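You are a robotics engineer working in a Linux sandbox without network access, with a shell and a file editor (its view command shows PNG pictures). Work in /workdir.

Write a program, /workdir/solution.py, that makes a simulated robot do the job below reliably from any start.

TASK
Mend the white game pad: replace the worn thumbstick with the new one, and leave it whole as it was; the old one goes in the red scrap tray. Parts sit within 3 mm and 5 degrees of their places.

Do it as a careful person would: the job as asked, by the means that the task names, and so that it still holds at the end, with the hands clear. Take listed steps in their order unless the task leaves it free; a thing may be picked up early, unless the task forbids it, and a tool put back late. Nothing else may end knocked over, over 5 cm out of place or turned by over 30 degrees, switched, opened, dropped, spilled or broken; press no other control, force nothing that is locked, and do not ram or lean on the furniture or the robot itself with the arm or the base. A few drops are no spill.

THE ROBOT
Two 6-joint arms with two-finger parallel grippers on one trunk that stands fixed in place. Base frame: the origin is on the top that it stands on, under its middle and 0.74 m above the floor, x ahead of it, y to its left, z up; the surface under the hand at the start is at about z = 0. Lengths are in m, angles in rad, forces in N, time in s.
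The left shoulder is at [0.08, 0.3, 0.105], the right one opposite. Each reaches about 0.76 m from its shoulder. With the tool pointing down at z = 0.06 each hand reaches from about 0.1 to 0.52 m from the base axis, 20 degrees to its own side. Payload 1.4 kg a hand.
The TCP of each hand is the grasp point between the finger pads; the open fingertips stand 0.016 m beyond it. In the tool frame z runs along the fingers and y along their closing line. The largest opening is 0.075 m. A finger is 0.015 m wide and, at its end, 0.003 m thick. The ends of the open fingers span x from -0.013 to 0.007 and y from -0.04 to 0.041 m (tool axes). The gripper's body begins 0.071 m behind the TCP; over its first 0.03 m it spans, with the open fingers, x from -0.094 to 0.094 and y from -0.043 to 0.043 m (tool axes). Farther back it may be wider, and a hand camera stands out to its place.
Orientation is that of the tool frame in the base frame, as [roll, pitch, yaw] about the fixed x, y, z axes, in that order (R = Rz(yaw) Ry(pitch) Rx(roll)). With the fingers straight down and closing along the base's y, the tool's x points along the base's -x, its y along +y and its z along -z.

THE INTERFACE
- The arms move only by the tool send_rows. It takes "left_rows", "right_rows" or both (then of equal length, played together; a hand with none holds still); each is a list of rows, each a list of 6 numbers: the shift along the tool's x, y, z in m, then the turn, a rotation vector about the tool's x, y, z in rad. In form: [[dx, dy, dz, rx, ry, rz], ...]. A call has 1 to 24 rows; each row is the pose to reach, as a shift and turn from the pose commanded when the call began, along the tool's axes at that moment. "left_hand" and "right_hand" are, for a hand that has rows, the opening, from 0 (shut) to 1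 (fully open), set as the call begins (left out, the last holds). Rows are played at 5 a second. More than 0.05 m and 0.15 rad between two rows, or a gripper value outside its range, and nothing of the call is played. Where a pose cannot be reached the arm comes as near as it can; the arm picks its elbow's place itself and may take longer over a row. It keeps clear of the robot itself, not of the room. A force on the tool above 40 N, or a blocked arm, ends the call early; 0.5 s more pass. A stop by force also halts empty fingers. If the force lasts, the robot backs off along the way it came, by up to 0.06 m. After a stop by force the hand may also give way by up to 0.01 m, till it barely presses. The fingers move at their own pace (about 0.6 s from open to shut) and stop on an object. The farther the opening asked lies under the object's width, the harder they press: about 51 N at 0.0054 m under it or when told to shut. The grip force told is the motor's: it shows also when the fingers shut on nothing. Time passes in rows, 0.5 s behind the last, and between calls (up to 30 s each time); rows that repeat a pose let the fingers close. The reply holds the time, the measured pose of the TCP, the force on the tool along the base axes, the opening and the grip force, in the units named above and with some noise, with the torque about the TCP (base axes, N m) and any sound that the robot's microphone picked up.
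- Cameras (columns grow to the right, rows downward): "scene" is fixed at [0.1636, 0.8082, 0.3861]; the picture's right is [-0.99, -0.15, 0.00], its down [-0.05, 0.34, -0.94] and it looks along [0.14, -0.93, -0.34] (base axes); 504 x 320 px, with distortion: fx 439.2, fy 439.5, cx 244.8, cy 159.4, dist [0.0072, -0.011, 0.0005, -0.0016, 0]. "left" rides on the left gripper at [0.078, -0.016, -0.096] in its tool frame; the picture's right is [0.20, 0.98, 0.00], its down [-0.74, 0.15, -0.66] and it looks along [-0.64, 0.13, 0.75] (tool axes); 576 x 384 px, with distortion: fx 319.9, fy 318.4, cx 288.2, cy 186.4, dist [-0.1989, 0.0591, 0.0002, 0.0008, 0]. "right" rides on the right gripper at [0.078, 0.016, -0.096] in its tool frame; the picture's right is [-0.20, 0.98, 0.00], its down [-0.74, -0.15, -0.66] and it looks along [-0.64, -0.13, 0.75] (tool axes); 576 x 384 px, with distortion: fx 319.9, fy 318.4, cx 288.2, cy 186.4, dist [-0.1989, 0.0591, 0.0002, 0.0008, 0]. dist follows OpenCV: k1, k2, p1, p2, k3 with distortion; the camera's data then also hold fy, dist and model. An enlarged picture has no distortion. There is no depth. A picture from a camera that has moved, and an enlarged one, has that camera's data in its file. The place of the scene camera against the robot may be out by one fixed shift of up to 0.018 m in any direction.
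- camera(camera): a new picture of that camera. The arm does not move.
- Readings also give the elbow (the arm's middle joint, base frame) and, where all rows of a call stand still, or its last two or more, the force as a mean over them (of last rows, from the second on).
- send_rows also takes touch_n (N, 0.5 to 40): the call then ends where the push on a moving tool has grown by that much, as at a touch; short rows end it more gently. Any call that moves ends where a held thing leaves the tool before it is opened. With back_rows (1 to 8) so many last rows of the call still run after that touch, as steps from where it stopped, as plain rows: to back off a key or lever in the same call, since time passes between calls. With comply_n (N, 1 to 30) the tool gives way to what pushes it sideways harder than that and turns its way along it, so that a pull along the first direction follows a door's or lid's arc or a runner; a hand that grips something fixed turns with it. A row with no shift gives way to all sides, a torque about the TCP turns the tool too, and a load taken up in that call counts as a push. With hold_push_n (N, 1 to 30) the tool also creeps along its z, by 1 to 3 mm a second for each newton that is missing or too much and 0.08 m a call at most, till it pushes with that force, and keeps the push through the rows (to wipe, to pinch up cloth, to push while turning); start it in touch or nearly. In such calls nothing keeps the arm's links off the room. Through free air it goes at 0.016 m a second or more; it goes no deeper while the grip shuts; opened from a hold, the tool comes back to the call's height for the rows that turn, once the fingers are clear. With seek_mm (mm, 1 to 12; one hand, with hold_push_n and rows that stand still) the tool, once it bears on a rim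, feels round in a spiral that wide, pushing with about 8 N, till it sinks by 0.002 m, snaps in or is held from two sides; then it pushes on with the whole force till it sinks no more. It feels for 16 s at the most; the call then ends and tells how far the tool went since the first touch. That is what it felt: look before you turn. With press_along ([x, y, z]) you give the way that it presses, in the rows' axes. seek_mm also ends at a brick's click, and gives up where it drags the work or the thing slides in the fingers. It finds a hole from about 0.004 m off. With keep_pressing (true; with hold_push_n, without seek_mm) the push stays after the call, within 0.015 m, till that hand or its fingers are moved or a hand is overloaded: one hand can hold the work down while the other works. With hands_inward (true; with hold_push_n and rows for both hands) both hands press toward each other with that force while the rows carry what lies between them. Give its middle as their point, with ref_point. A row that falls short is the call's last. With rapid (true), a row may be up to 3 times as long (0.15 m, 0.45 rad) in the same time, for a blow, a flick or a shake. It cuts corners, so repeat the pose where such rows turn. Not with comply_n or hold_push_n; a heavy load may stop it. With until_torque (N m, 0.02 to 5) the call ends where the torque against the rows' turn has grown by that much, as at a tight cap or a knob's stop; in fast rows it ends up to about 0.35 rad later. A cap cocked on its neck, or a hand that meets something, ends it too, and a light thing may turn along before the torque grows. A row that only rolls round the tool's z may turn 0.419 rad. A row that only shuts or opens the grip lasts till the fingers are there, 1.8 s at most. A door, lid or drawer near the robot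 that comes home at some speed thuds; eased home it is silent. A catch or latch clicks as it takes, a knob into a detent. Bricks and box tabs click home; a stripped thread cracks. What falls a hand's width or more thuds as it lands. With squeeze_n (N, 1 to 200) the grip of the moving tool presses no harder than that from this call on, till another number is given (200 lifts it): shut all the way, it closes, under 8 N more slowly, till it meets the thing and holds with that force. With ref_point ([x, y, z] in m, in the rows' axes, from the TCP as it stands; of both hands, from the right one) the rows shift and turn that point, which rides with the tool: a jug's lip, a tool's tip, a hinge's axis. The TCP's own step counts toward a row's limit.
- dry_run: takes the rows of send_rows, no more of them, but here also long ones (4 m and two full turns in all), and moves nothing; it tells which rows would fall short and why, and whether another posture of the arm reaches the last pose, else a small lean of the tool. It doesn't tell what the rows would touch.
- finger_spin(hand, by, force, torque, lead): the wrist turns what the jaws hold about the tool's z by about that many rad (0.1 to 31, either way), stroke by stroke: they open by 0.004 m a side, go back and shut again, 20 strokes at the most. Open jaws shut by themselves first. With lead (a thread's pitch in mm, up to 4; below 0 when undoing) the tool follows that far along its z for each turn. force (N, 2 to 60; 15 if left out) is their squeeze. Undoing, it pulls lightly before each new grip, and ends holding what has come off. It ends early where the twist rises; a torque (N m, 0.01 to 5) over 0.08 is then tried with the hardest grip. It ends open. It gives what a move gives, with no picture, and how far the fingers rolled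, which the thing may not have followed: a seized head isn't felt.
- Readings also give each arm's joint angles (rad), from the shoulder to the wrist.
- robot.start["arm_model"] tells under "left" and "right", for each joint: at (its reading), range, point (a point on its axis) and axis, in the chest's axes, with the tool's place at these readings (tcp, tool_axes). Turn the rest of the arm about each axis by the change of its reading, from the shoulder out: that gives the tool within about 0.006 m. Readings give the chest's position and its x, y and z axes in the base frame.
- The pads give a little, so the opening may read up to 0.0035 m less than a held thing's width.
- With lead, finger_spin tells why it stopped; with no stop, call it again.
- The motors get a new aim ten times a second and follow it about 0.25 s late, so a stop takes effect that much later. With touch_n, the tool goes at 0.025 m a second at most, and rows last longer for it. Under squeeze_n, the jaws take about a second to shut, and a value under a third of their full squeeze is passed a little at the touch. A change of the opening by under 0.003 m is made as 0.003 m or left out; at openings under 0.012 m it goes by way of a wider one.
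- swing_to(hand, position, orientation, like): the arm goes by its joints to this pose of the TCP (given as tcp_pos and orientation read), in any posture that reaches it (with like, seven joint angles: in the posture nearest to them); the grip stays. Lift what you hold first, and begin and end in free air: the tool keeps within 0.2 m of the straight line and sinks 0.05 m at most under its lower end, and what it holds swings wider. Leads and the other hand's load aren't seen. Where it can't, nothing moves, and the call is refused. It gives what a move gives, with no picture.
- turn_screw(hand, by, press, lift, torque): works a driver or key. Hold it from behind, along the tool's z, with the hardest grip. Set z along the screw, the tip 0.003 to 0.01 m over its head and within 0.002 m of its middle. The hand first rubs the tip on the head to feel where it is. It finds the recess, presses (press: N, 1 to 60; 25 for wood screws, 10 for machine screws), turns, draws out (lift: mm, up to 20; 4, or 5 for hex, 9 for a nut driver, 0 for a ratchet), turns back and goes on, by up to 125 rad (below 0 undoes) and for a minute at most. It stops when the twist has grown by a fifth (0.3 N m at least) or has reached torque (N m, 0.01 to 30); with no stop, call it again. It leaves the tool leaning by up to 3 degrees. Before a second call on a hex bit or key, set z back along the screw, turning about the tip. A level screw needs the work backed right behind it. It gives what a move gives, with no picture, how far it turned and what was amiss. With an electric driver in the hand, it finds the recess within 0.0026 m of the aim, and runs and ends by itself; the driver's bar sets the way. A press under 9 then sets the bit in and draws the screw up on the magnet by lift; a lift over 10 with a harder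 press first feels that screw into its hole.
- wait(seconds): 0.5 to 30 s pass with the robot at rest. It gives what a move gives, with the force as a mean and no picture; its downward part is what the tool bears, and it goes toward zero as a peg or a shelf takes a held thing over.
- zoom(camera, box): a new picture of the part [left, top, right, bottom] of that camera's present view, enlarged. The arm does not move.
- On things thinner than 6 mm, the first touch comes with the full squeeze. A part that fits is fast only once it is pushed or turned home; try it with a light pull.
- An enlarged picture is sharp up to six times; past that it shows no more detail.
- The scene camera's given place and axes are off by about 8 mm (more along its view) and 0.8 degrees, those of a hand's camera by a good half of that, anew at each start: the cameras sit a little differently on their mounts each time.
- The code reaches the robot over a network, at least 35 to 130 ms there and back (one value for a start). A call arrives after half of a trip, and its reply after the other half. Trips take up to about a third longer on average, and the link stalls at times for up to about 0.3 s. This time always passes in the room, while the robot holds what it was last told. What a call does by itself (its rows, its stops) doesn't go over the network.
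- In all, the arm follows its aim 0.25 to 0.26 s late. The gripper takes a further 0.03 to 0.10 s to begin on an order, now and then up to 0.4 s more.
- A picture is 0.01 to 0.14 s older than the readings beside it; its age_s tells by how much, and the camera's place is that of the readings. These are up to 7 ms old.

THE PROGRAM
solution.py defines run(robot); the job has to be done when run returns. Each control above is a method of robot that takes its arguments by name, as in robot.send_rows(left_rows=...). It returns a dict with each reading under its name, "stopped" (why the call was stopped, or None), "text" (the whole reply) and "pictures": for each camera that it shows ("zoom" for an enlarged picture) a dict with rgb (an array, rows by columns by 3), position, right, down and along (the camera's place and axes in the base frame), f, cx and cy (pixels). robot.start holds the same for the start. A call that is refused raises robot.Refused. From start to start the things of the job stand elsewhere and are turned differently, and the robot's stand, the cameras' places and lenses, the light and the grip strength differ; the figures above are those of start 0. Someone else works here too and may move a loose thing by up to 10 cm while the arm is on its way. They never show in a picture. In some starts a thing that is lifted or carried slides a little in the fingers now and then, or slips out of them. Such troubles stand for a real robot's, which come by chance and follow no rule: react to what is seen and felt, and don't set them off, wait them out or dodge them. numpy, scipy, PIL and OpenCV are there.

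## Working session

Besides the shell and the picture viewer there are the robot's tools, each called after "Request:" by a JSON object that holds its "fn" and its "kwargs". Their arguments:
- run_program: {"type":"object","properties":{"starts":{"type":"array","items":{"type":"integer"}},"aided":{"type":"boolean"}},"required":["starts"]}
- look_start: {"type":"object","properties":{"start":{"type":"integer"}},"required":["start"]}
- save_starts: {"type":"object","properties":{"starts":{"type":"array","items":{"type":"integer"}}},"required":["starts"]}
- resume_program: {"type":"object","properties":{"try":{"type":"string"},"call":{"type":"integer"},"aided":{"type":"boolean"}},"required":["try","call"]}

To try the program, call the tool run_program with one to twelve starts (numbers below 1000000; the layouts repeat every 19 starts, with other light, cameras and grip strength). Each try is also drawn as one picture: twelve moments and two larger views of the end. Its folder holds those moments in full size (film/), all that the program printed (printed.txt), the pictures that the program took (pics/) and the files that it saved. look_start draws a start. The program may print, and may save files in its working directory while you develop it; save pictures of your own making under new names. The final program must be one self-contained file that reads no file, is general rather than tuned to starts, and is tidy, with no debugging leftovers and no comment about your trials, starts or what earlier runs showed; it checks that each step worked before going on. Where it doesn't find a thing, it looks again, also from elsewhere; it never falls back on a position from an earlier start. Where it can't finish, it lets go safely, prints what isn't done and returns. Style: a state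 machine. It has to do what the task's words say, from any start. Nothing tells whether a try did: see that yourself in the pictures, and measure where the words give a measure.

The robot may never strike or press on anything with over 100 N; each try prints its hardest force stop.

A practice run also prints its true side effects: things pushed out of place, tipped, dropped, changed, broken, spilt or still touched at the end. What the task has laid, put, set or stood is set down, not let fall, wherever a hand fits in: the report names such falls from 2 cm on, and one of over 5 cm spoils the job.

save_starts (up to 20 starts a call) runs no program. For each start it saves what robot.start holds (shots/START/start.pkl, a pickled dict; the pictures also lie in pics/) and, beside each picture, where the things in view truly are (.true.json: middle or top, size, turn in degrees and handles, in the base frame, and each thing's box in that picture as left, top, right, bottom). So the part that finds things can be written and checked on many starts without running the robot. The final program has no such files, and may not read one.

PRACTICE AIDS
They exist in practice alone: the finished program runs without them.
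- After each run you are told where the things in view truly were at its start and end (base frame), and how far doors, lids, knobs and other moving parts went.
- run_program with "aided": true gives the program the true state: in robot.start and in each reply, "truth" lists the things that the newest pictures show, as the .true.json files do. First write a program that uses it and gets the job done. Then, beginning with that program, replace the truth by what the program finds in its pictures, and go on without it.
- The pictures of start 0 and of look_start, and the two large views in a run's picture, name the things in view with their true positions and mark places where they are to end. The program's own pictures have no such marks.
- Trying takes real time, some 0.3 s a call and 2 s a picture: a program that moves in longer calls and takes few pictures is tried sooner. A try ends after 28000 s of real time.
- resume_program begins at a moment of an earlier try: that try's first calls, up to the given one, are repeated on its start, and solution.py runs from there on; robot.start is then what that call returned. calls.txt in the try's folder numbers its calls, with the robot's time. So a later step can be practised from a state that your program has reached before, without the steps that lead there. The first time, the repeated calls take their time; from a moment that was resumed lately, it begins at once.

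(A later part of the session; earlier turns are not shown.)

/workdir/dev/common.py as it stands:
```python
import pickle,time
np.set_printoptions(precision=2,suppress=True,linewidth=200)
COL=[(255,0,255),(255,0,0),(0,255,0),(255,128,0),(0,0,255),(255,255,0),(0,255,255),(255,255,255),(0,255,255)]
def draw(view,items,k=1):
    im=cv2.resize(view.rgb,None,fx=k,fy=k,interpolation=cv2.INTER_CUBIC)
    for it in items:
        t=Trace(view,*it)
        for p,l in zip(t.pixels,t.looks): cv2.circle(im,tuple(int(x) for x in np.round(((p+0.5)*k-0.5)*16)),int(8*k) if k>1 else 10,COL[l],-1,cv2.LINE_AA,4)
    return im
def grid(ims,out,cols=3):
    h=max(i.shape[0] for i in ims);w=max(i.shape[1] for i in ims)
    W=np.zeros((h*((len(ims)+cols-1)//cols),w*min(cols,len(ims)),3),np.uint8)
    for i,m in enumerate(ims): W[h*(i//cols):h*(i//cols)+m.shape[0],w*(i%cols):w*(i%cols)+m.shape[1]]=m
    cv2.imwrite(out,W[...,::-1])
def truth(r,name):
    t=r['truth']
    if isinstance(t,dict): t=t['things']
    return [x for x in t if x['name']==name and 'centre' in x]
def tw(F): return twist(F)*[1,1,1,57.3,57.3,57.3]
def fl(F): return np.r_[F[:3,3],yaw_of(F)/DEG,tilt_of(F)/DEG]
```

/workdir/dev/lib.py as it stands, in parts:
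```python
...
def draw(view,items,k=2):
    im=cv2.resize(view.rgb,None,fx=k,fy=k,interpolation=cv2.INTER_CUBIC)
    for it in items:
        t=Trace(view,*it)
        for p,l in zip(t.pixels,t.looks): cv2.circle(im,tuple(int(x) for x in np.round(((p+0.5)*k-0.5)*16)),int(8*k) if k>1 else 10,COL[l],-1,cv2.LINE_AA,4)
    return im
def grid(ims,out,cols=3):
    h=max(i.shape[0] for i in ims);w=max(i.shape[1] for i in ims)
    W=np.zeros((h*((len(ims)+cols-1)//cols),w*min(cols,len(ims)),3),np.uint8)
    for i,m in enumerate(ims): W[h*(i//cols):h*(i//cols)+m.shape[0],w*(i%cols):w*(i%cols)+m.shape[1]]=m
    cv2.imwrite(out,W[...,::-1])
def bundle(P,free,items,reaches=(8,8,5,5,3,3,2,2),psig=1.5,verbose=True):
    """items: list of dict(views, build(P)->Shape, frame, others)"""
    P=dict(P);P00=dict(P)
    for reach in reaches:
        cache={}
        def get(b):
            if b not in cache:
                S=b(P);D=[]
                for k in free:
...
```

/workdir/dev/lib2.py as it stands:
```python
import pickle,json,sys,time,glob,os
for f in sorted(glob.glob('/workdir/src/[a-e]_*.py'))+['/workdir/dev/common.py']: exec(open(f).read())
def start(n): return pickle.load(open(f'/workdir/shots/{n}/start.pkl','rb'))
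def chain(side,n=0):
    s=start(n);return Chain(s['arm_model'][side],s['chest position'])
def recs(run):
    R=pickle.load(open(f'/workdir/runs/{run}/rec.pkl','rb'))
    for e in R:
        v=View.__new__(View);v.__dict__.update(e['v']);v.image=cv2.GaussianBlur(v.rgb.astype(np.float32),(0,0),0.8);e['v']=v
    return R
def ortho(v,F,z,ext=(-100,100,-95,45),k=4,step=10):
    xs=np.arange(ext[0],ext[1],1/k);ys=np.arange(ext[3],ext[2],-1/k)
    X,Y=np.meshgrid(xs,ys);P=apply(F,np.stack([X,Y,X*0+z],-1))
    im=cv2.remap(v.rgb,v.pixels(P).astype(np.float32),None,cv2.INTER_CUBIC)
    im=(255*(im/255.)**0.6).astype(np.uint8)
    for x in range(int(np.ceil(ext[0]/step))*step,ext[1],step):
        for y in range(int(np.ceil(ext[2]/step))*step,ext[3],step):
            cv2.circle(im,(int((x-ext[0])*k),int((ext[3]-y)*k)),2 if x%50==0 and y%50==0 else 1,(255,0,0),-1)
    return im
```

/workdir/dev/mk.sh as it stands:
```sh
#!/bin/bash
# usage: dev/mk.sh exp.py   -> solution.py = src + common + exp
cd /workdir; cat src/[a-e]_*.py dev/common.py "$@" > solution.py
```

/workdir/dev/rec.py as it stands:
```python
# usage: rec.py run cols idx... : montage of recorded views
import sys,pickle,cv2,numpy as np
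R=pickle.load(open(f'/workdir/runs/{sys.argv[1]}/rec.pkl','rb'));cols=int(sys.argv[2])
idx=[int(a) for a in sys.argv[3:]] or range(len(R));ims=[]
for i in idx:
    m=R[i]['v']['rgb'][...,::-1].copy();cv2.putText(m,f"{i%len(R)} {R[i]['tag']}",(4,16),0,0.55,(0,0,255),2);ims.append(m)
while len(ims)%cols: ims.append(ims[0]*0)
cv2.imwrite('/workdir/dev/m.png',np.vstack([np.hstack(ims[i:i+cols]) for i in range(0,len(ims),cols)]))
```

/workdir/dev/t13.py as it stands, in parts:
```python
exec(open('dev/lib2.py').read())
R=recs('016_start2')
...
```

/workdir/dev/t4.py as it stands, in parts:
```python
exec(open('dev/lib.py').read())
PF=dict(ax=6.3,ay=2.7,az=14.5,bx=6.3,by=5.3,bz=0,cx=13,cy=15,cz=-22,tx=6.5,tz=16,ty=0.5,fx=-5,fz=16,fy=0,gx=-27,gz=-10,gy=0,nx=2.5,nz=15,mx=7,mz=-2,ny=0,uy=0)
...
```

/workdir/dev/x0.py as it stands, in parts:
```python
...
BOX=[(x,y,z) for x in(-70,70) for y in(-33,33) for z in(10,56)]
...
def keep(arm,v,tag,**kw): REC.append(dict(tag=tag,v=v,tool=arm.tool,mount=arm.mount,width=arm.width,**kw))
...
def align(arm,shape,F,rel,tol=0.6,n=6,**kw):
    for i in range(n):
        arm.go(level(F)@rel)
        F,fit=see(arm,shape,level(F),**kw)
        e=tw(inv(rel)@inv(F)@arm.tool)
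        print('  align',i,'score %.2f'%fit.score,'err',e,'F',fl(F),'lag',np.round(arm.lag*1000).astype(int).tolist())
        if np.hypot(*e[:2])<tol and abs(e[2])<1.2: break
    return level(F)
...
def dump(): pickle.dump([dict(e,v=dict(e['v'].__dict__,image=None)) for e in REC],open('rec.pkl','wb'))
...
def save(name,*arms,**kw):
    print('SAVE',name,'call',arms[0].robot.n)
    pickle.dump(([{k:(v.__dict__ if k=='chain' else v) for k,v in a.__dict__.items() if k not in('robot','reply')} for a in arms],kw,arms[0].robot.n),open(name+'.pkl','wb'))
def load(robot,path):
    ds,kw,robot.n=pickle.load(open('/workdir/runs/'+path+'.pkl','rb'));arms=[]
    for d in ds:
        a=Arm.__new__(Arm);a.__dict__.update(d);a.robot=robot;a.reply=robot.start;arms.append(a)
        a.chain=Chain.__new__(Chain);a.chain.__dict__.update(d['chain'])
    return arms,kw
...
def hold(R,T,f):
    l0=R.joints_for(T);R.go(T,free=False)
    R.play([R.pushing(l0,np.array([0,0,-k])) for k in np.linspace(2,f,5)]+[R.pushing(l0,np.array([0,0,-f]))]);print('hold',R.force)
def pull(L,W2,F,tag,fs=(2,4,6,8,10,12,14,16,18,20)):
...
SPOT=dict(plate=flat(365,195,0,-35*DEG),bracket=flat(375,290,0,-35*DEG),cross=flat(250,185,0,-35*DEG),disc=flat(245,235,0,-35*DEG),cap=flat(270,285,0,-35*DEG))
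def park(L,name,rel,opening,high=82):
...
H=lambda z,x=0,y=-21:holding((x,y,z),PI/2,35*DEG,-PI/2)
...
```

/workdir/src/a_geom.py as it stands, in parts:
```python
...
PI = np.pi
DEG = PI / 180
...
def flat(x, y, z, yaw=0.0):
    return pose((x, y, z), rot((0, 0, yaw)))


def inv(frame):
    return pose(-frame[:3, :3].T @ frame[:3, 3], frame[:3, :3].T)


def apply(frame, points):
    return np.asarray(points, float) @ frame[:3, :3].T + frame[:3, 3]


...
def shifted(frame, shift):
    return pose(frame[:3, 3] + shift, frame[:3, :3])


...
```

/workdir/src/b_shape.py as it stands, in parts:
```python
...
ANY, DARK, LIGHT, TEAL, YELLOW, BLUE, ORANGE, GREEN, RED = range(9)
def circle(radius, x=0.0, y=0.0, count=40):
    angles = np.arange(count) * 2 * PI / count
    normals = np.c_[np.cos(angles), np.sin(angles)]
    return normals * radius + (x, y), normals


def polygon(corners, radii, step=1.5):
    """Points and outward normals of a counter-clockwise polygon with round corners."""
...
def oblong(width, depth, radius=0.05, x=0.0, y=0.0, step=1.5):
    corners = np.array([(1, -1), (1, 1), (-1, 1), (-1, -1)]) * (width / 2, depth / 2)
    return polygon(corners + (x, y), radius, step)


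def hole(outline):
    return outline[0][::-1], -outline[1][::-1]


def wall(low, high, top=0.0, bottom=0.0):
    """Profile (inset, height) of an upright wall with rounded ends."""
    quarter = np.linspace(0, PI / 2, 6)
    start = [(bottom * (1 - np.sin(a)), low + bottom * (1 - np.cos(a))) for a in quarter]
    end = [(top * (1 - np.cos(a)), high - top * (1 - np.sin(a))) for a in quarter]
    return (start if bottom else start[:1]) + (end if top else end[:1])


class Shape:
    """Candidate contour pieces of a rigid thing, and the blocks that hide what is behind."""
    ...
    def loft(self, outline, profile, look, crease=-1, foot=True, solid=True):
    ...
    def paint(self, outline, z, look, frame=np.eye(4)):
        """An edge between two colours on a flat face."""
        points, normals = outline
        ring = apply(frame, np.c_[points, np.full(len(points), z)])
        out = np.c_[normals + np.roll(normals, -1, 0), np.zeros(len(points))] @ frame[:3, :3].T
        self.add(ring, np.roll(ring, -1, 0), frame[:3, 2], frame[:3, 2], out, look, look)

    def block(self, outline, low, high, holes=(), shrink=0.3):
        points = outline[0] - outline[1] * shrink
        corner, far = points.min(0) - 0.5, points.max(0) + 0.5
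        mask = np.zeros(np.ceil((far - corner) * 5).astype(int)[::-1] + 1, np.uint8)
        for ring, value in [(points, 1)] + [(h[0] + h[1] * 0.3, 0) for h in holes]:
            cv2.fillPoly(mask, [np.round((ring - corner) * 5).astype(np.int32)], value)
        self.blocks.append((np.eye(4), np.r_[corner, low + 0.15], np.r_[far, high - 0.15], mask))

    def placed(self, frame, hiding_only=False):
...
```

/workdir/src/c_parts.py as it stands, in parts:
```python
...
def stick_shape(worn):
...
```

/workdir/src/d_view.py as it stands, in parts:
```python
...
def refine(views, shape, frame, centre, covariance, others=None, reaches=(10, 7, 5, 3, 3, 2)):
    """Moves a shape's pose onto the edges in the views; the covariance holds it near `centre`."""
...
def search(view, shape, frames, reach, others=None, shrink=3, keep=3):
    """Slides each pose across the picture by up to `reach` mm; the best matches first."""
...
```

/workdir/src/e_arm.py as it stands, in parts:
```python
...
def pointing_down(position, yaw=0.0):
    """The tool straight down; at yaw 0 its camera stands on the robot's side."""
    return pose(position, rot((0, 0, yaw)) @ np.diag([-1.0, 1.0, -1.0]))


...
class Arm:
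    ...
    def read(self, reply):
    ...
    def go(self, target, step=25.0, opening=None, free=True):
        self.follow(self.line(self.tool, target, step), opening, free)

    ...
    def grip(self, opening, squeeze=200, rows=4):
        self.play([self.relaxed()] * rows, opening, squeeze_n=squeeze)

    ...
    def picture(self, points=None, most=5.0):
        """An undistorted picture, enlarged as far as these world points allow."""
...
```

View /workdir/dev/m.png

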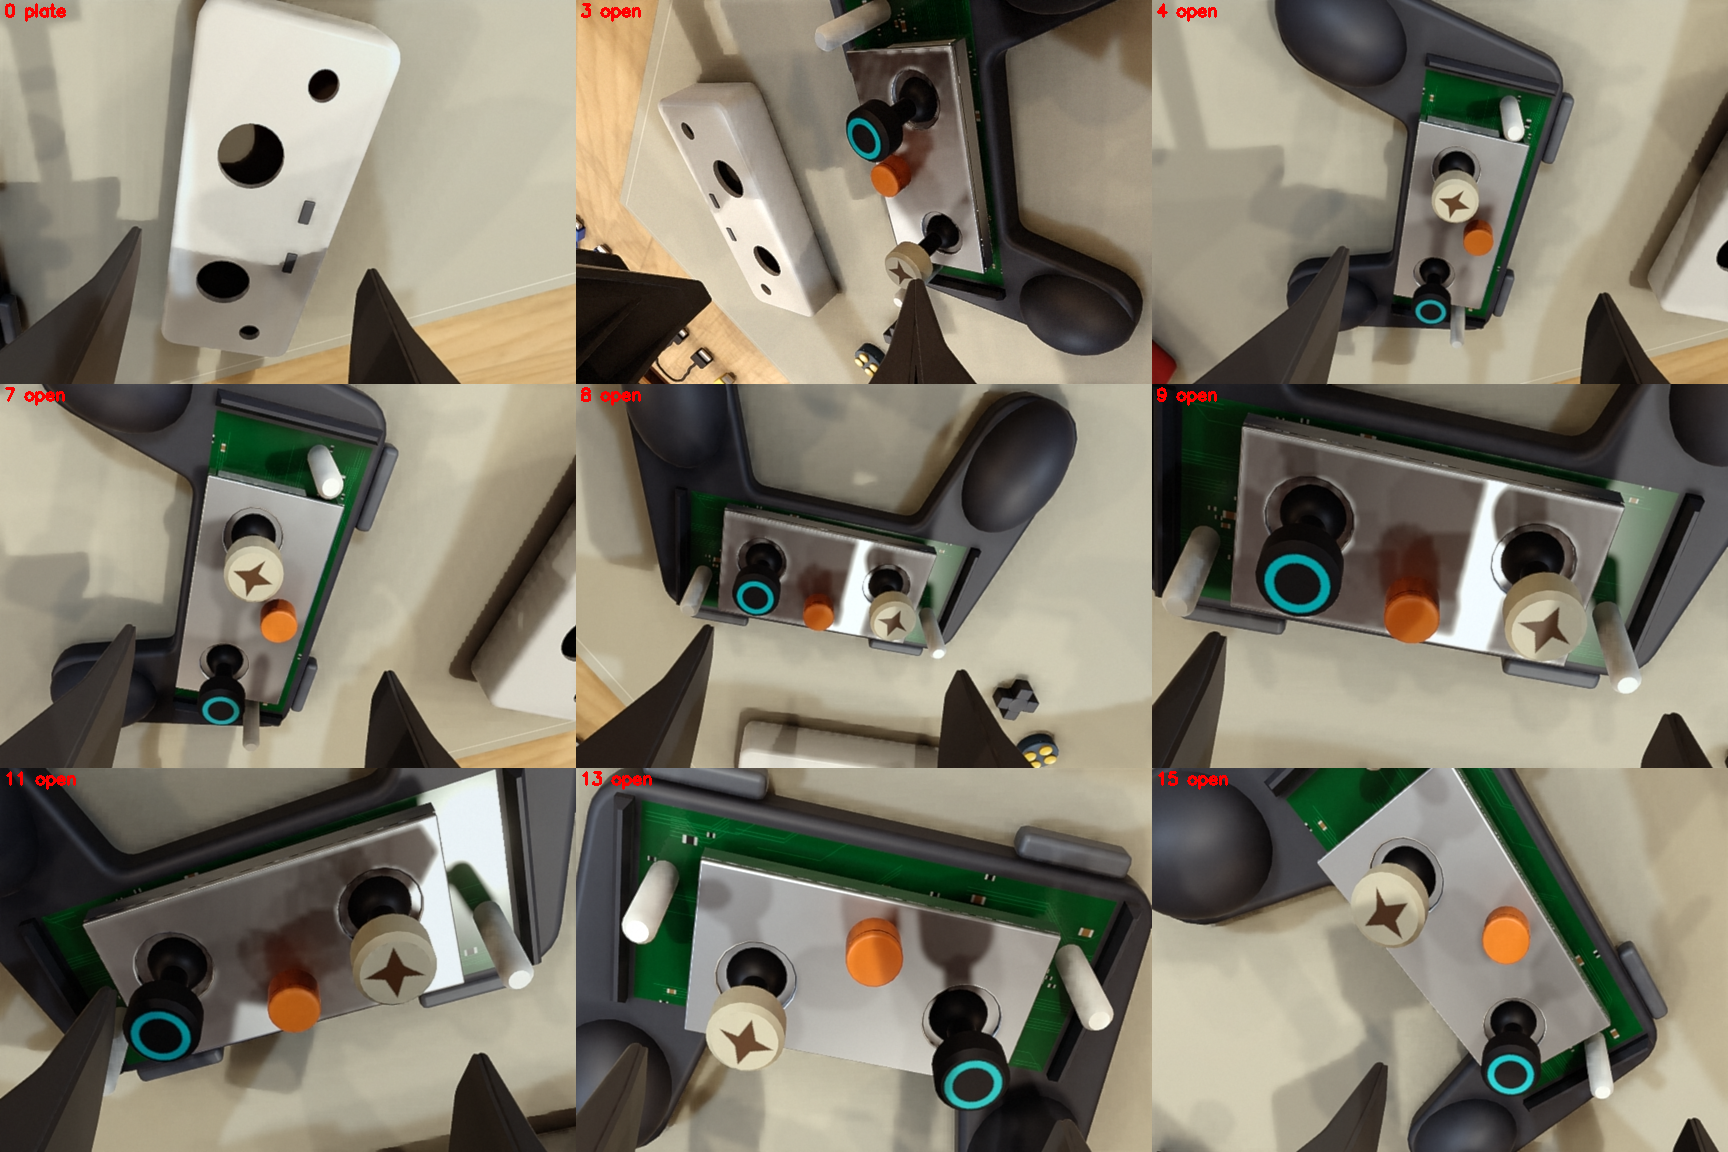

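```bash
cd /workdir
python3 - <<'E'
s=open('dev/lib.py').read()
a=s.index('def bundle(');b=s.index('FING=')
open('dev/lib2.py','a').write(s[a:b])
E
cat > dev/model1.py <<'E'
P0=dict(b1x=67,b1y=30,b2x=86,b2y=-79,b3x=50,b3y=-81,b4x=33,b4y=-29.5,b1r=12,b2r=16,b3r=16,b4r=4,bz1=14,bf1=2.5,bf0=2.0,
 ex=62,ey=-56,ea=17.5,eb=23.5,ez=14,eh=14,et=0.15,ux=43,uy=32,uw=26,ud=6,uz0=4,uz1=12,uf=1.5,
 ow=120,od=48,oz=15,oy=0,rx=61.5,rw=3,rd=44,rz=21,px=51,py=9,pr=3,pz=46,pc=2,pi=1.2,
 sx=26,sy=-7,kw=84,kd=44,ky=-2.5,kz=27,kz0=19,kh=10,kt=1.5,cy=8,cr=6.3,cz=37,cf=0.8)
def m_body(P):
    s=Shape()
    c=[(P['b4x'],P['b4y']),(P['b3x'],P['b3y']),(P['b2x'],P['b2y']),(P['b1x'],P['b1y'])]
    r=[P['b4r'],P['b3r'],P['b2r'],P['b1r']]
    s.loft(polygon(c+[(-x,y) for x,y in c[::-1]],r+r[::-1],2.5),wall(0,P['bz1'],P['bf1'],P['bf0']),DARK,foot=False)
    for k in(-1,1):
        s.block(oblong(28,38,13,k*P['ex'],P['ey']),14,26)
        s.loft(oblong(P['uw'],P['ud'],1.5,k*P['ux'],P['uy']),wall(P['uz0'],P['uz1'],P['uf'],P['uf']),DARK,foot=False)
        s.block(oblong(P['rw'],P['rd'],0.1,k*P['rx'],0),14,P['rz'])
        s.loft(circle(P['pr'],k*P['px'],P['py'],24),[(0,P['oz']),(0,P['pz']-P['pc']),(P['pi'],P['pz'])],LIGHT)
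    s.paint(oblong(P['ow'],P['od'],0.1,0,P['oy'],2),P['oz'],GREEN)
    return s
def m_bracket(P):
    s=Shape();o=oblong(P['kw'],P['kd'],0.05,0,P['ky'],2)
    hs=[circle(P['kh'],k*P['sx'],P['sy']) for k in(-1,1)]
    s.loft(o,wall(P['kz']-P['kt'],P['kz']),ANY,crease=ANY,solid=False,foot=False)
    for h in hs: s.loft(hole(h),wall(P['kz']-P['kt'],P['kz']),ANY,crease=ANY,foot=False,solid=False)
    s.block(o,P['kz']-P['kt'],P['kz'],hs)
    for k in(-1,1): s.block(oblong(P['kw'],1.5,0.05,0,P['ky']+k*(P['kd']/2-0.75)),P['kz0'],P['kz'])
    return s
def m_cap(P):
    s=Shape();s.loft(circle(P['cr'],0,P['cy'],32),wall(P['kz'],P['cz'],P['cf']),ORANGE,foot=False);return s
GOOD,WORN=stick_shape(0),stick_shape(1)
def m_sticks(P): return WORN.placed(flat(-P['sx'],P['sy'],14))+GOOD.placed(flat(P['sx'],P['sy'],14))
def m_open(P): return m_body(P)+m_bracket(P)+m_cap(P)+m_sticks(P)
WIDE=np.diag(np.array([8,8,8,.06,.06,.06])**2)
E
cat > dev/t14.py <<'E'
exec(open('dev/lib2.py').read());exec(open('dev/model1.py').read())
R=[e for e in recs('023_start2') if e['tag']=='open'];S=m_open(P0);items=[]
for e in R:
    v=e['v'];g=e['guess'];st=search(v,S,[shifted(g,v.camera[:3,2]*d) for d in(-6,0,6)],12)
    f=max((refine([v],S,s,g,WIDE) for s in st),key=lambda f:f.score);print(round(f.score,2),tw(inv(g)@f.frame))
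    items.append(dict(views=[v],build=m_open,frame=f.frame))
free=[k for k in P0 if k[0] not in'er' and k not in('kz0','sx','bz1','kt','sy')]
P=bundle(P0,free,items,reaches=(10,8,8,6,5,5,4,3,3,2,2))
pickle.dump((P,[it['frame'] for it in items]),open('dev/P2.pkl','wb'));S=m_open(P)
grid([draw(items[i]['views'][0],[(S,items[i]['frame'])],1.5) for i in(1,5,7,11)],'dev/m.png',2)
E
python3 dev/t14.py
```

```text
0.44 [ 1.67 -0.8   0.45 -1.31 -0.58 -0.17]
0.53 [ 3.37 -4.1  -2.52 -0.37 -1.45 -0.97]
0.53 [ 3.05 -3.52 -3.03 -0.27 -1.33 -0.78]
0.56 [ 2.94 -0.68 -0.87  0.14 -0.54 -0.23]
0.53 [ 3.49 -0.65 -1.5   0.23 -0.66 -0.3 ]
0.55 [ 4.14 -0.32 -1.48  0.21 -0.74 -0.28]
0.54 [ 4.11 -0.37 -1.46  0.17 -0.74 -0.29]
0.55 [ 1.74 -1.65  0.   -0.14 -0.33 -0.29]
0.47 [ 3.06 -1.47 -0.25 -0.26 -1.07 -0.94]
0.53 [ 2.16 -0.89 -0.86 -0.17 -0.01 -0.16]
0.44 [ 2.56 -0.55 -1.43 -0.13 -0.29 -0.27]
0.49 [ 4.73 -1.62  0.48  0.65 -0.62 -0.05]
0.43 [ 5.5  -3.85 -1.05 -1.55 -1.52 -0.06]
0.6 [ 3.74 -1.15 -2.06 -0.93 -1.38 -0.2 ]
0.55 [ 3.77 -1.25 -2.02 -0.73 -1.41 -0.13]
b1x=68.49(0.06) b1y=29.24(0.05) b2x=86.67(0.13) b2y=-78.63(0.52) b3x=50.53(0.14) b3y=-82.55(0.43) b4x=34.33(0.05) b4y=-29.11(0.04) b1r=11.98(0.17) b2r=16.40(0.26) b3r=16.48(0.34) b4r=6.22(0.24) bf1=3.75(0.13) bf0=2.72(0.11) ux=44.37(0.05) uy=31.66(0.04) uw=27.67(0.10) ud=7.16(0.09) uz0=1.57(0.54) uz1=12.16(0.47) uf=2.65(0.68) ow=123.28(1.50) od=50.22(1.50) oz=13.75(1.50) oy=0.07(1.50) px=51.51(0.03) py=9.25(0.03) pr=3.64(0.02) pz=46.10(0.47) pc=2.58(0.48) pi=1.63(0.36) kw=84.40(0.05) kd=43.59(0.03) ky=-2.74(0.02) kz=26.98(0.04) kh=10.04(0.02) cy=8.21(0.03) cr=6.50(0.02) cz=36.75(0.35) cf=1.85(0.49) medres 0.28808479398837367
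```

View /workdir/dev/m.png

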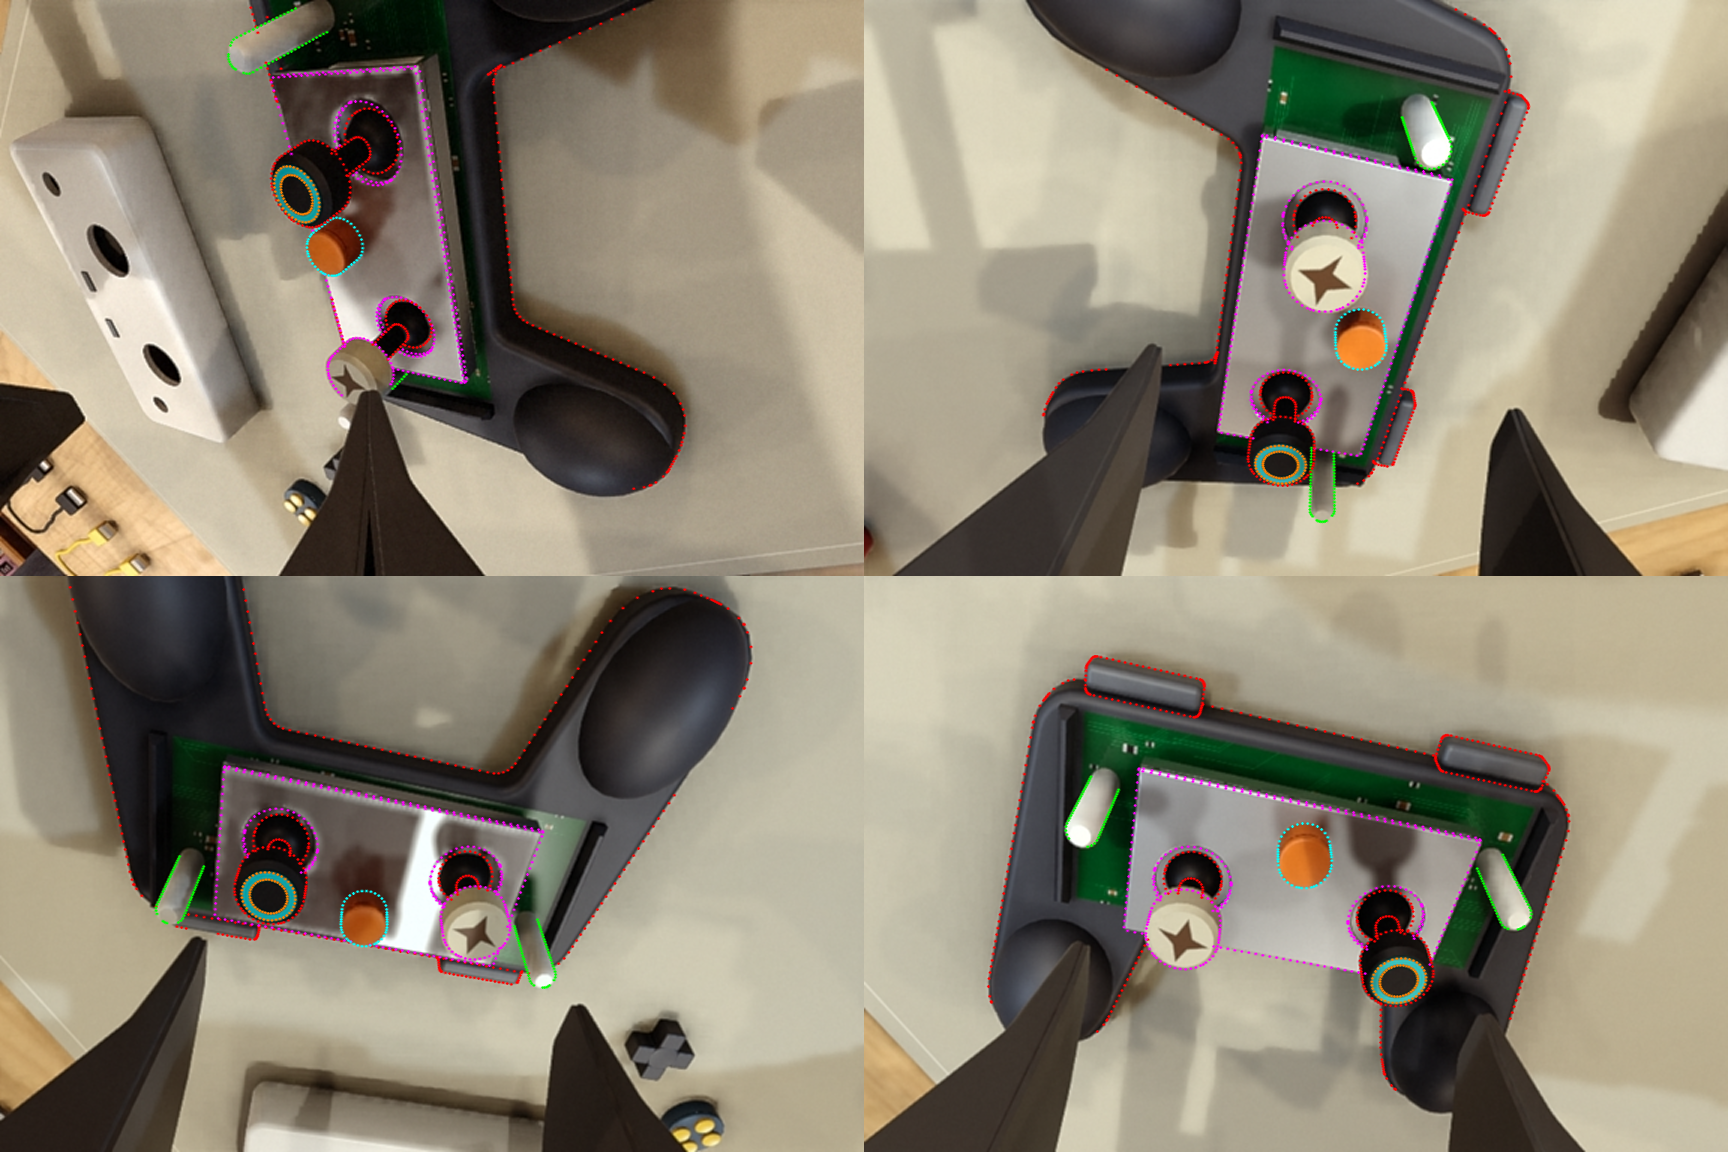

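```bash
cd /workdir && python3 - <<'E'
import pickle
P,_=pickle.load(open('dev/P2.pkl','rb'));P['oz']=15.2;P['ow']=120;P['od']=48
open('dev/Pcur.py','w').write('PC='+repr({k:round(float(v),2) for k,v in P.items()})+'\n')
E
cat > dev/x9.py <<'E'
BIG=[(x,y,z) for x in(-80,80) for y in(-70,38) for z in(0,40)]
def main(robot):
    (L,R),k=load(robot,'023_start2/s7');F,G=k['F'],k['G'];P=PC
    W=m_open(P)
    G=align(R,W,G,H(60,-62,-70),tol=4,box=BIG)
    G=align(R,W,G,H(36,-62,-55),tol=2,box=BIG)
    hold(R,G@H(32.5,-62,-55),13)
    L.grip(26)
    F=align(L,W,F,pointing_down((0,8.2,76),PI/2),tol=1.5,box=BIG)
    F=align(L,W,F,pointing_down((0,8.2,45),PI/2),tol=1,box=BIG)
    keep(R,R.picture(),'right')
    L.grip(0,40,6);print('w',L.width,L.reply['left_gripper_force'])
    save('s8',L,R,F=F,G=G)
    W=m_body(P)+m_bracket(P)+m_sticks(P)
    pull(L,W,F,'pull',fs=range(3,16))
    L.go(F@pointing_down((0,8.2,65),PI/2),free=False);print(L.force)
    keep(L,L.picture(apply(F,[(-25,-10,25),(25,30,25),(0,8,70)])),'up')
    keep(L,L.picture(apply(F,BIG)),'up',guess=F)
    save('s9',L,R,F=F,G=G)
E
dev/mk.sh dev/x0.py dev/model1.py dev/Pcur.py dev/x9.py
```

```text
(no output)
```

Request:
{"fn": "resume_program", "kwargs": {"try": "023_start2", "call": 176}}

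```text
start 2: the program ran to its end; ended at 251 s after 39 calls; force stops 0; side effects: gamepad body is still touched; gamepad lock is still touched; picture: runs/024_start2/film.png
truly, at the start (base frame, m): game pad body middle [0.354, 0.169, 0.029], turned -81.0 degrees; thumbstick middle [0.225, -0.095, 0.027], turned -90.0 degrees; thumbstick middle [0.373, 0.146, 0.041], turned -81.0 degrees; stick bracket middle [0.374, 0.172, 0.029], turned -81.0 degrees; face plate middle [0.376, 0.172, 0.033], turned -81.0 degrees; direction cross middle [0.377, 0.224, 0.051], turned -81.0 degrees; button disc middle [0.393, 0.123, 0.052], turned -81.0 degrees; worn thumbstick middle [0.365, 0.197, 0.041], turned -81.0 degrees; red scrap tray middle [0.305, -0.19, 0.019], turned -90.0 degrees; beige work mat middle [0.305, 0.065, 0.003], turned -90.0 degrees; white usb plug middle [0.386, 0.55, 0.006], turned -180.0 degrees; white usb plug middle [0.424, 0.55, 0.006], turned 180.0 degrees; black video plug middle [0.349, 0.55, 0.006], turned 180.0 degrees; blue usb plug middle [0.461, 0.55, 0.006], turned -180.0 degrees; blue usb plug middle [0.499, 0.55, 0.006], turned 180.0 degrees; game pad leaflet middle [0.619, -0.033, 0.133], turned -83.0 degrees
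truly, at the end (base frame, m): game pad body middle [0.3, 0.047, 0.029], turned -34.0 degrees; thumbstick middle [0.225, -0.095, 0.027], turned -90.0 degrees; thumbstick middle [0.329, 0.045, 0.041], turned -34.0 degrees; stick bracket middle [0.311, 0.063, 0.029], turned -35.0 degrees; lock cap middle [0.317, 0.072, 0.056], turned -34.0 degrees; face plate middle [0.355, 0.2, 0.019], turned -34.0 degrees; direction cross middle [0.243, 0.182, 0.011], turned -34.0 degrees; button disc middle [0.236, 0.232, 0.011], turned -34.0 degrees; worn thumbstick middle [0.287, 0.075, 0.041], turned -34.0 degrees; red scrap tray top [0.305, -0.19, 0.01], turned -90.0 degrees; beige work mat middle [0.305, 0.065, 0.003], turned -90.0 degrees; red scrap tray middle [0.305, -0.19, 0.019], turned -90.0 degrees; game pad leaflet middle [0.619, -0.033, 0.133], turned -83.0 degrees
9 -0.94  1.76 -0.13 -1.13 -0.02] F [309.17  65.08  -0.01 -33.71   0.01] lag [[-7, -15, -23, -24, -17, -16], [7, 19, 18, 20, 17, 17]]
  align 1 score 0.59 err [ 1.47  0.73  0.69 -0.29  0.05  0.21] F [308.95  65.61  -0.   -33.75   0.01] lag [[-7, -19, -23, -24, -17, -16], [8, 19, 20, 19, 18, 15]]
  align 0 score 0.61 err [ 1.08  2.35  1.04 -0.19  0.16  0.22] F [309.05  65.7   -0.   -33.76   0.01] lag [[-6, -19, -23, -25, -18, -17], [8, 19, 18, 19, 18, 15]]
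  align 1 score 0.62 err [-0.83  1.34  0.38 -0.06  0.05 -0.14] F [309.47  66.05   0.01 -33.78   0.  ] lag [[-6, -22, -23, -25, -20, -17], [7, 19, 18, 22, 18, 15]]
hold [-0.5  3.   9.8]
  align 0 score 0.67 err [-1.1   2.25 -1.87  0.11 -0.07 -0.08] F [320.97  69.78  -0.   -34.93   0.  ] lag [[-5, -30, -25, -23, -11, -15], [7, 25, 14, 26, 12, 17]]
  align 1 score 0.66 err [-0.99 -1.21  0.71  0.09 -0.1  -0.18] F [320.8   69.87   0.01 -34.89   0.  ] lag [[-5, -30, -25, -21, -11, -15], [7, 25, 14, 26, 12, 15]]
  align 2 score 0.66 err [-0.08  3.72 -0.51 -0.34 -0.05  0.12] F [320.91  69.77  -0.01 -34.9    0.01] lag [[-5, -27, -25, -21, -11, -14], [7, 25, 10, 24, 12, 15]]
  align 3 score 0.66 err [-0.    0.88  1.76 -0.17 -0.02  0.05] F [321.35  70.14   0.02 -34.83   0.02] lag [[-5, -27, -27, -21, -11, -14], [7, 25, 10, 24, 12, 15]]
  align 4 score 0.65 err [-0.03 -0.47 -0.79  0.07 -0.03 -0.02] F [321.06  69.79  -0.01 -34.86   0.  ] lag [[-5, -27, -25, -21, -11, -14], [7, 25, 10, 23, 12, 15]]
  align 0 score 0.66 err [-0.01  2.19  0.31 -0.45 -0.1   0.02] F [321.1   69.63  -0.   -34.86   0.01] lag [[-5, -27, -25, -24, -11, -14], [7, 25, 10, 23, 12, 15]]
  align 1 score 0.65 err [ 0.21 -0.94 -0.68  0.23 -0.08  0.01] F [320.78  69.18   0.01 -35.06   0.02] lag [[-4, -27, -24, -23, -11, -14], [7, 25, 10, 23, 12, 15]]
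w 11.9 38.4
SAVE s8 call 203
3 tool [ 0.45  0.24  0.2  -0.07 -0.05  0.01] F [ 0.1  0.2 -2.4] w 11.9 []
4 tool [ 0.39  0.16  0.15 -0.04 -0.09  0.07] F [ 0.4  0.2 -3.5] w 11.9 []
5 tool [-0.33 -0.01  0.32 -0.06  0.02 -0.12] F [-0.5  0.6 -3.1] w 11.9 []
6 tool [-0.18 -0.04  0.33 -0.08  0.02 -0.11] F [-0.7 -0.1 -3.9] w 11.9 []
7 tool [-0.39 -0.26  0.12  0.04  0.02 -0.13] F [ 1.3  0.1 -3.6] w 11.9 []
8 tool [ 0.26 -0.23 -0.08  0.03  0.02  0.03] F [ 1.8 -1.1 -4.5] w 11.9 []
9 tool [-0.68 -0.46 -0.15  0.03  0.14 -0.17] F [ 0.5 -0.8 -5.8] w 11.9 []
10 tool [ 3.68 -3.79 -8.66  1.08  1.23 -0.12] F [ 0.3 -0.1 -3.2] w 11.9 ['heard: pop']
pad 0.61 [ 0.45 -0.14 -0.28 -0.02 -0.06 -0.01]
[ 1.   0.4 -3.5]
SAVE s9 call 215
```

```bash
cd /workdir && cat >> dev/x0.py <<'E'
BIG=[(x,y,z) for x in(-80,80) for y in(-70,38) for z in(0,40)]
E
cat > dev/x10.py <<'E'
def main(robot):
    (L,R),k=load(robot,'024_start2/s9');F,G=k['F'],k['G'];P=PC
    L.go(F@pointing_down((0,8.2,85),PI/2),free=False)
    park(L,'cap',pointing_down((0,0,18),PI/3),62)
    W=m_body(P)+m_bracket(P)+m_sticks(P)
    F=align(L,W,F,pointing_down((0,-2.7,78)),tol=2.5,box=BIG)
    F=align(L,W,F,pointing_down((0,-2.7,36.5)),tol=1,box=BIG)
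    keep(R,R.picture(),'right')
    L.grip(0,30,6);print('w',L.width,L.reply['left_gripper_force'])
    save('s10',L,R,F=F,G=G)
    W=m_body(P)+m_sticks(P);K=m_bracket(P)
    rel=inv(F)@L.tool
    pull(L,W,F,'pull',fs=range(3,16))
    for dz in(16,30,45):
        F=align(L,W,F,shifted(rel,(0,0,dz)),tol=0.8,box=BIG,others=K.placed(shifted(F,(0,0,dz)),True),tag='lift');print(L.force)
    save('s11',L,R,F=F,G=G)
    SPOT['bracket']=flat(365,295,0,-35*DEG)
    park(L,'bracket',pointing_down((0,0,17.5)),62)
    for p,yaw in(((-20,0,115),0),((0,0,80),0),((0,10,100),PI/2),((0,20,90),-PI/3)):
        L.go(F@pointing_down(p,yaw))
        keep(L,L.picture(apply(F,BIG)),'open',guess=F);keep(L,L.picture(apply(F,[(x,y,z) for x in(-55,55) for y in(-25,25) for z in(14,50)])),'open',guess=F)
    L.go(F@pointing_down((-26,-7,85)),opening=30)
    F=align(L,W,F,pointing_down((-26,-7,61)),tol=1,box=BIG)
    L.grip(0,40,6);print('w',L.width,L.reply['left_gripper_force'])
    save('s12',L,R,F=F,G=G)
    pull(L,m_body(P)+GOOD.placed(flat(26,-7,14)),F,'pull',fs=range(3,16))
    for dz in(10,25,45):
        L.go(F@pointing_down((-26,-7,61+dz)),free=False);keep(L,L.picture(apply(F,BOX)),'stick',guess=F)
    save('s13',L,R,F=F,G=G)
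E
dev/mk.sh dev/x0.py dev/model1.py dev/Pcur.py dev/x10.py
```

```text
(no output)
```

Request:
{"fn": "resume_program", "kwargs": {"try": "024_start2", "call": 215}}

```text
start 2: the program crashed; ended at 294 s after 36 calls; force stops 0; side effects: gamepad body is still touched; picture: runs/025_start2/film.png
truly, at the start (base frame, m): game pad body middle [0.354, 0.169, 0.029], turned -81.0 degrees; thumbstick middle [0.225, -0.095, 0.027], turned -90.0 degrees; thumbstick middle [0.373, 0.146, 0.041], turned -81.0 degrees; stick bracket middle [0.374, 0.172, 0.029], turned -81.0 degrees; face plate middle [0.376, 0.172, 0.033], turned -81.0 degrees; direction cross middle [0.377, 0.224, 0.051], turned -81.0 degrees; button disc middle [0.393, 0.123, 0.052], turned -81.0 degrees; worn thumbstick middle [0.365, 0.197, 0.041], turned -81.0 degrees; red scrap tray middle [0.305, -0.19, 0.019], turned -90.0 degrees; beige work mat middle [0.305, 0.065, 0.003], turned -90.0 degrees; white usb plug middle [0.386, 0.55, 0.006], turned -180.0 degrees; white usb plug middle [0.424, 0.55, 0.006], turned 180.0 degrees; black video plug middle [0.349, 0.55, 0.006], turned 180.0 degrees; blue usb plug middle [0.461, 0.55, 0.006], turned -180.0 degrees; blue usb plug middle [0.499, 0.55, 0.006], turned 180.0 degrees; game pad leaflet middle [0.619, -0.033, 0.133], turned -83.0 degrees
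truly, at the end (base frame, m): game pad body middle [0.3, 0.047, 0.029], turned -34.0 degrees; thumbstick middle [0.225, -0.095, 0.027], turned -90.0 degrees; thumbstick middle [0.33, 0.045, 0.041], turned -34.0 degrees; stick bracket middle [0.311, 0.063, 0.029], turned -34.0 degrees; lock cap middle [0.26, 0.278, 0.01], turned -64.0 degrees; face plate middle [0.355, 0.2, 0.019], turned -34.0 degrees; direction cross middle [0.243, 0.182, 0.011], turned -34.0 degrees; button disc middle [0.236, 0.232, 0.011], turned -34.0 degrees; worn thumbstick middle [0.287, 0.074, 0.041], turned -34.0 degrees; beige work mat middle [0.305, 0.065, 0.003], turned -90.0 degrees; red scrap tray middle [0.305, -0.19, 0.019], turned -90.0 degrees; game pad leaflet middle [0.619, -0.033, 0.133], turned -83.0 degrees
[-4, -27, -24, -21, -14, -11], [6, 23, 12, 26, 14, 15]]
  align 0 score 0.67 err [ 0.87  0.14  0.52 -0.05  0.05 -0.06] F [320.82  69.19  -0.   -35.12   0.01] lag [[-4, -27, -24, -21, -13, -11], [6, 23, 12, 26, 14, 15]]
w 43.2 31.4
SAVE s10 call 236
3 tool [ 0.31 -0.22 -0.2  -0.03  0.14  0.01] F [ 1.3 -0.3 -1.9] w 43.2 []
4 tool [ 0.29  0.53 -0.16 -0.04  0.14 -0.03] F [ 1.7 -0.9 -2.6] w 43.2 []
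5 tool [ 0.5   0.23 -0.34 -0.04  0.14 -0.01] F [-0.5  0.8 -3.5] w 43.2 []
6 tool [ 0.82  0.21 -0.29 -0.04  0.2  -0.01] F [-1.1  0.9 -2.1] w 43.2 []
7 tool [ 0.69  0.06 -0.57 -0.05  0.06 -0.  ] F [ 0.8  0.  -3.7] w 43.2 []
8 tool [ 1.56  0.07 -0.86 -0.05  0.29  0.  ] F [-0.5  1.  -4.3] w 43.2 []
9 tool [ 1.7   0.11 -1.97 -0.05  0.29 -0.  ] F [ 1.4 -0.6 -4.5] w 43.2 []
10 tool [ 1.92  0.65 -3.8  -0.06  0.18 -0.03] F [ 0.8  0.  -4.3] w 43.2 []
11 tool [ 1.23  1.08 -6.33 -0.07  0.01 -0.05] F [ 0.7 -0.3 -3.8] w 43.2 []
pad 0.50 [-0.75  0.89 -0.12  0.04  0.26  0.17]
  align 0 score 0.69 err [-0.2  -1.    1.63 -0.01 -0.21  0.1 ] F [321.24  69.06   0.   -35.07   0.01] lag [[-4, -27, -27, -21, -13, -11], [5, 23, 12, 29, 14, 15]]
  align 1 score 0.67 err [-0.17  0.28 -0.36 -0.02 -0.12  0.06] F [321.03  68.99   0.01 -34.98   0.01] lag [[-4, -27, -27, -21, -13, -11], [5, 25, 12, 30, 14, 15]]
[-5.5  2.7 -1.2]
Traceback (most recent call last):
  File "solution.py", line 808, in run
    try: main(Counted(robot))
         ~~~~^^^^^^^^^^^^^^^^
  File "solution.py", line 895, in main
    F=align(L,W,F,shifted(rel,(0,0,dz)),tol=0.8,box=BIG,others=K.placed(shifted(F,(0,0,dz)),True),tag='lift');print(L.force)
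  File "solution.py", line 775, in align
    arm.go(level(F)@rel)
    ~~~~~~^^^^^^^^^^^^^^
  File "solution.py", line 651, in go
    self.follow(self.line(self.tool, target, step), opening, free)
    ~~~~~~~~~~~^^^^^^^^^^^^^^^^^^^^^^^^^^^^^^^^^^^^^^^^^^^^^^^^^^^
  File "solution.py", line 627, in follow
    self.play(aims[:1] + aims + aims[-1:], opening)
    ~~~~~~~~~^^^^^^^^^^^^^^^^^^^^^^^^^^^^^^^^^^^^^^
  File "solution.py", line 614, in play
    raise Trouble(f"the {self.side} arm was stopped: {self.reply['stopped']}")
<run_path>.Trouble: the left arm was stopped: stopped in row 5 (left hand): the held thing left the tool; the commanded pose is now the measured one
```

```bash
cd /workdir && head -20 runs/025_start2/printed.txt | cut -c1-120; python3 dev/rec.py 025_start2 3 0 -5 -4 -3 -2 -1
```

```text
park cap [ 0.67  0.2  -0.24 -0.22  0.81 -0.02] [ 0.1  0.1 11.1]
  align 0 score 0.70 err [ 1.43 -1.42 -1.23  0.45  0.29 -0.36] F [320.61  69.31  -0.01 -35.08   0.  ] lag [[-4, -20, -27
  align 1 score 0.70 err [ 0.03 -0.53  1.36  0.23  0.32 -0.  ] F [320.72  69.08  -0.   -35.05   0.01] lag [[-4, -20, -27
  align 2 score 0.69 err [-0.76  0.62  2.12 -0.22  0.07 -0.  ] F [320.58  68.88  -0.02 -35.09   0.01] lag [[-4, -24, -27
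  align 3 score 0.69 err [-1.59  0.47  0.78 -0.15 -0.   -0.03] F [320.49  69.39   0.01 -35.11   0.01] lag [[-4, -27, -24
  align 0 score 0.67 err [ 0.87  0.14  0.52 -0.05  0.05 -0.06] F [320.82  69.19  -0.   -35.12   0.01] lag [[-4, -27, -24
w 43.2 31.4
SAVE s10 call 236
3 tool [ 0.31 -0.22 -0.2  -0.03  0.14  0.01] F [ 1.3 -0.3 -1.9] w 43.2 []
4 tool [ 0.29  0.53 -0.16 -0.04  0.14 -0.03] F [ 1.7 -0.9 -2.6] w 43.2 []
5 tool [ 0.5   0.23 -0.34 -0.04  0.14 -0.01] F [-0.5  0.8 -3.5] w 43.2 []
6 tool [ 0.82  0.21 -0.29 -0.04  0.2  -0.01] F [-1.1  0.9 -2.1] w 43.2 []
7 tool [ 0.69  0.06 -0.57 -0.05  0.06 -0.  ] F [ 0.8  0.  -3.7] w 43.2 []
8 tool [ 1.56  0.07 -0.86 -0.05  0.29  0.  ] F [-0.5  1.  -4.3] w 43.2 []
9 tool [ 1.7   0.11 -1.97 -0.05  0.29 -0.  ] F [ 1.4 -0.6 -4.5] w 43.2 []
10 tool [ 1.92  0.65 -3.8  -0.06  0.18 -0.03] F [ 0.8  0.  -4.3] w 43.2 []
11 tool [ 1.23  1.08 -6.33 -0.07  0.01 -0.05] F [ 0.7 -0.3 -3.8] w 43.2 []
pad 0.50 [-0.75  0.89 -0.12  0.04  0.26  0.17]
  align 0 score 0.69 err [-0.2  -1.    1.63 -0.01 -0.21  0.1 ] F [321.24  69.06   0.   -35.07   0.01] lag [[-4, -27, -27
  align 1 score 0.67 err [-0.17  0.28 -0.36 -0.02 -0.12  0.06] F [321.03  68.99   0.01 -34.98   0.01] lag [[-4, -27, -27
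```

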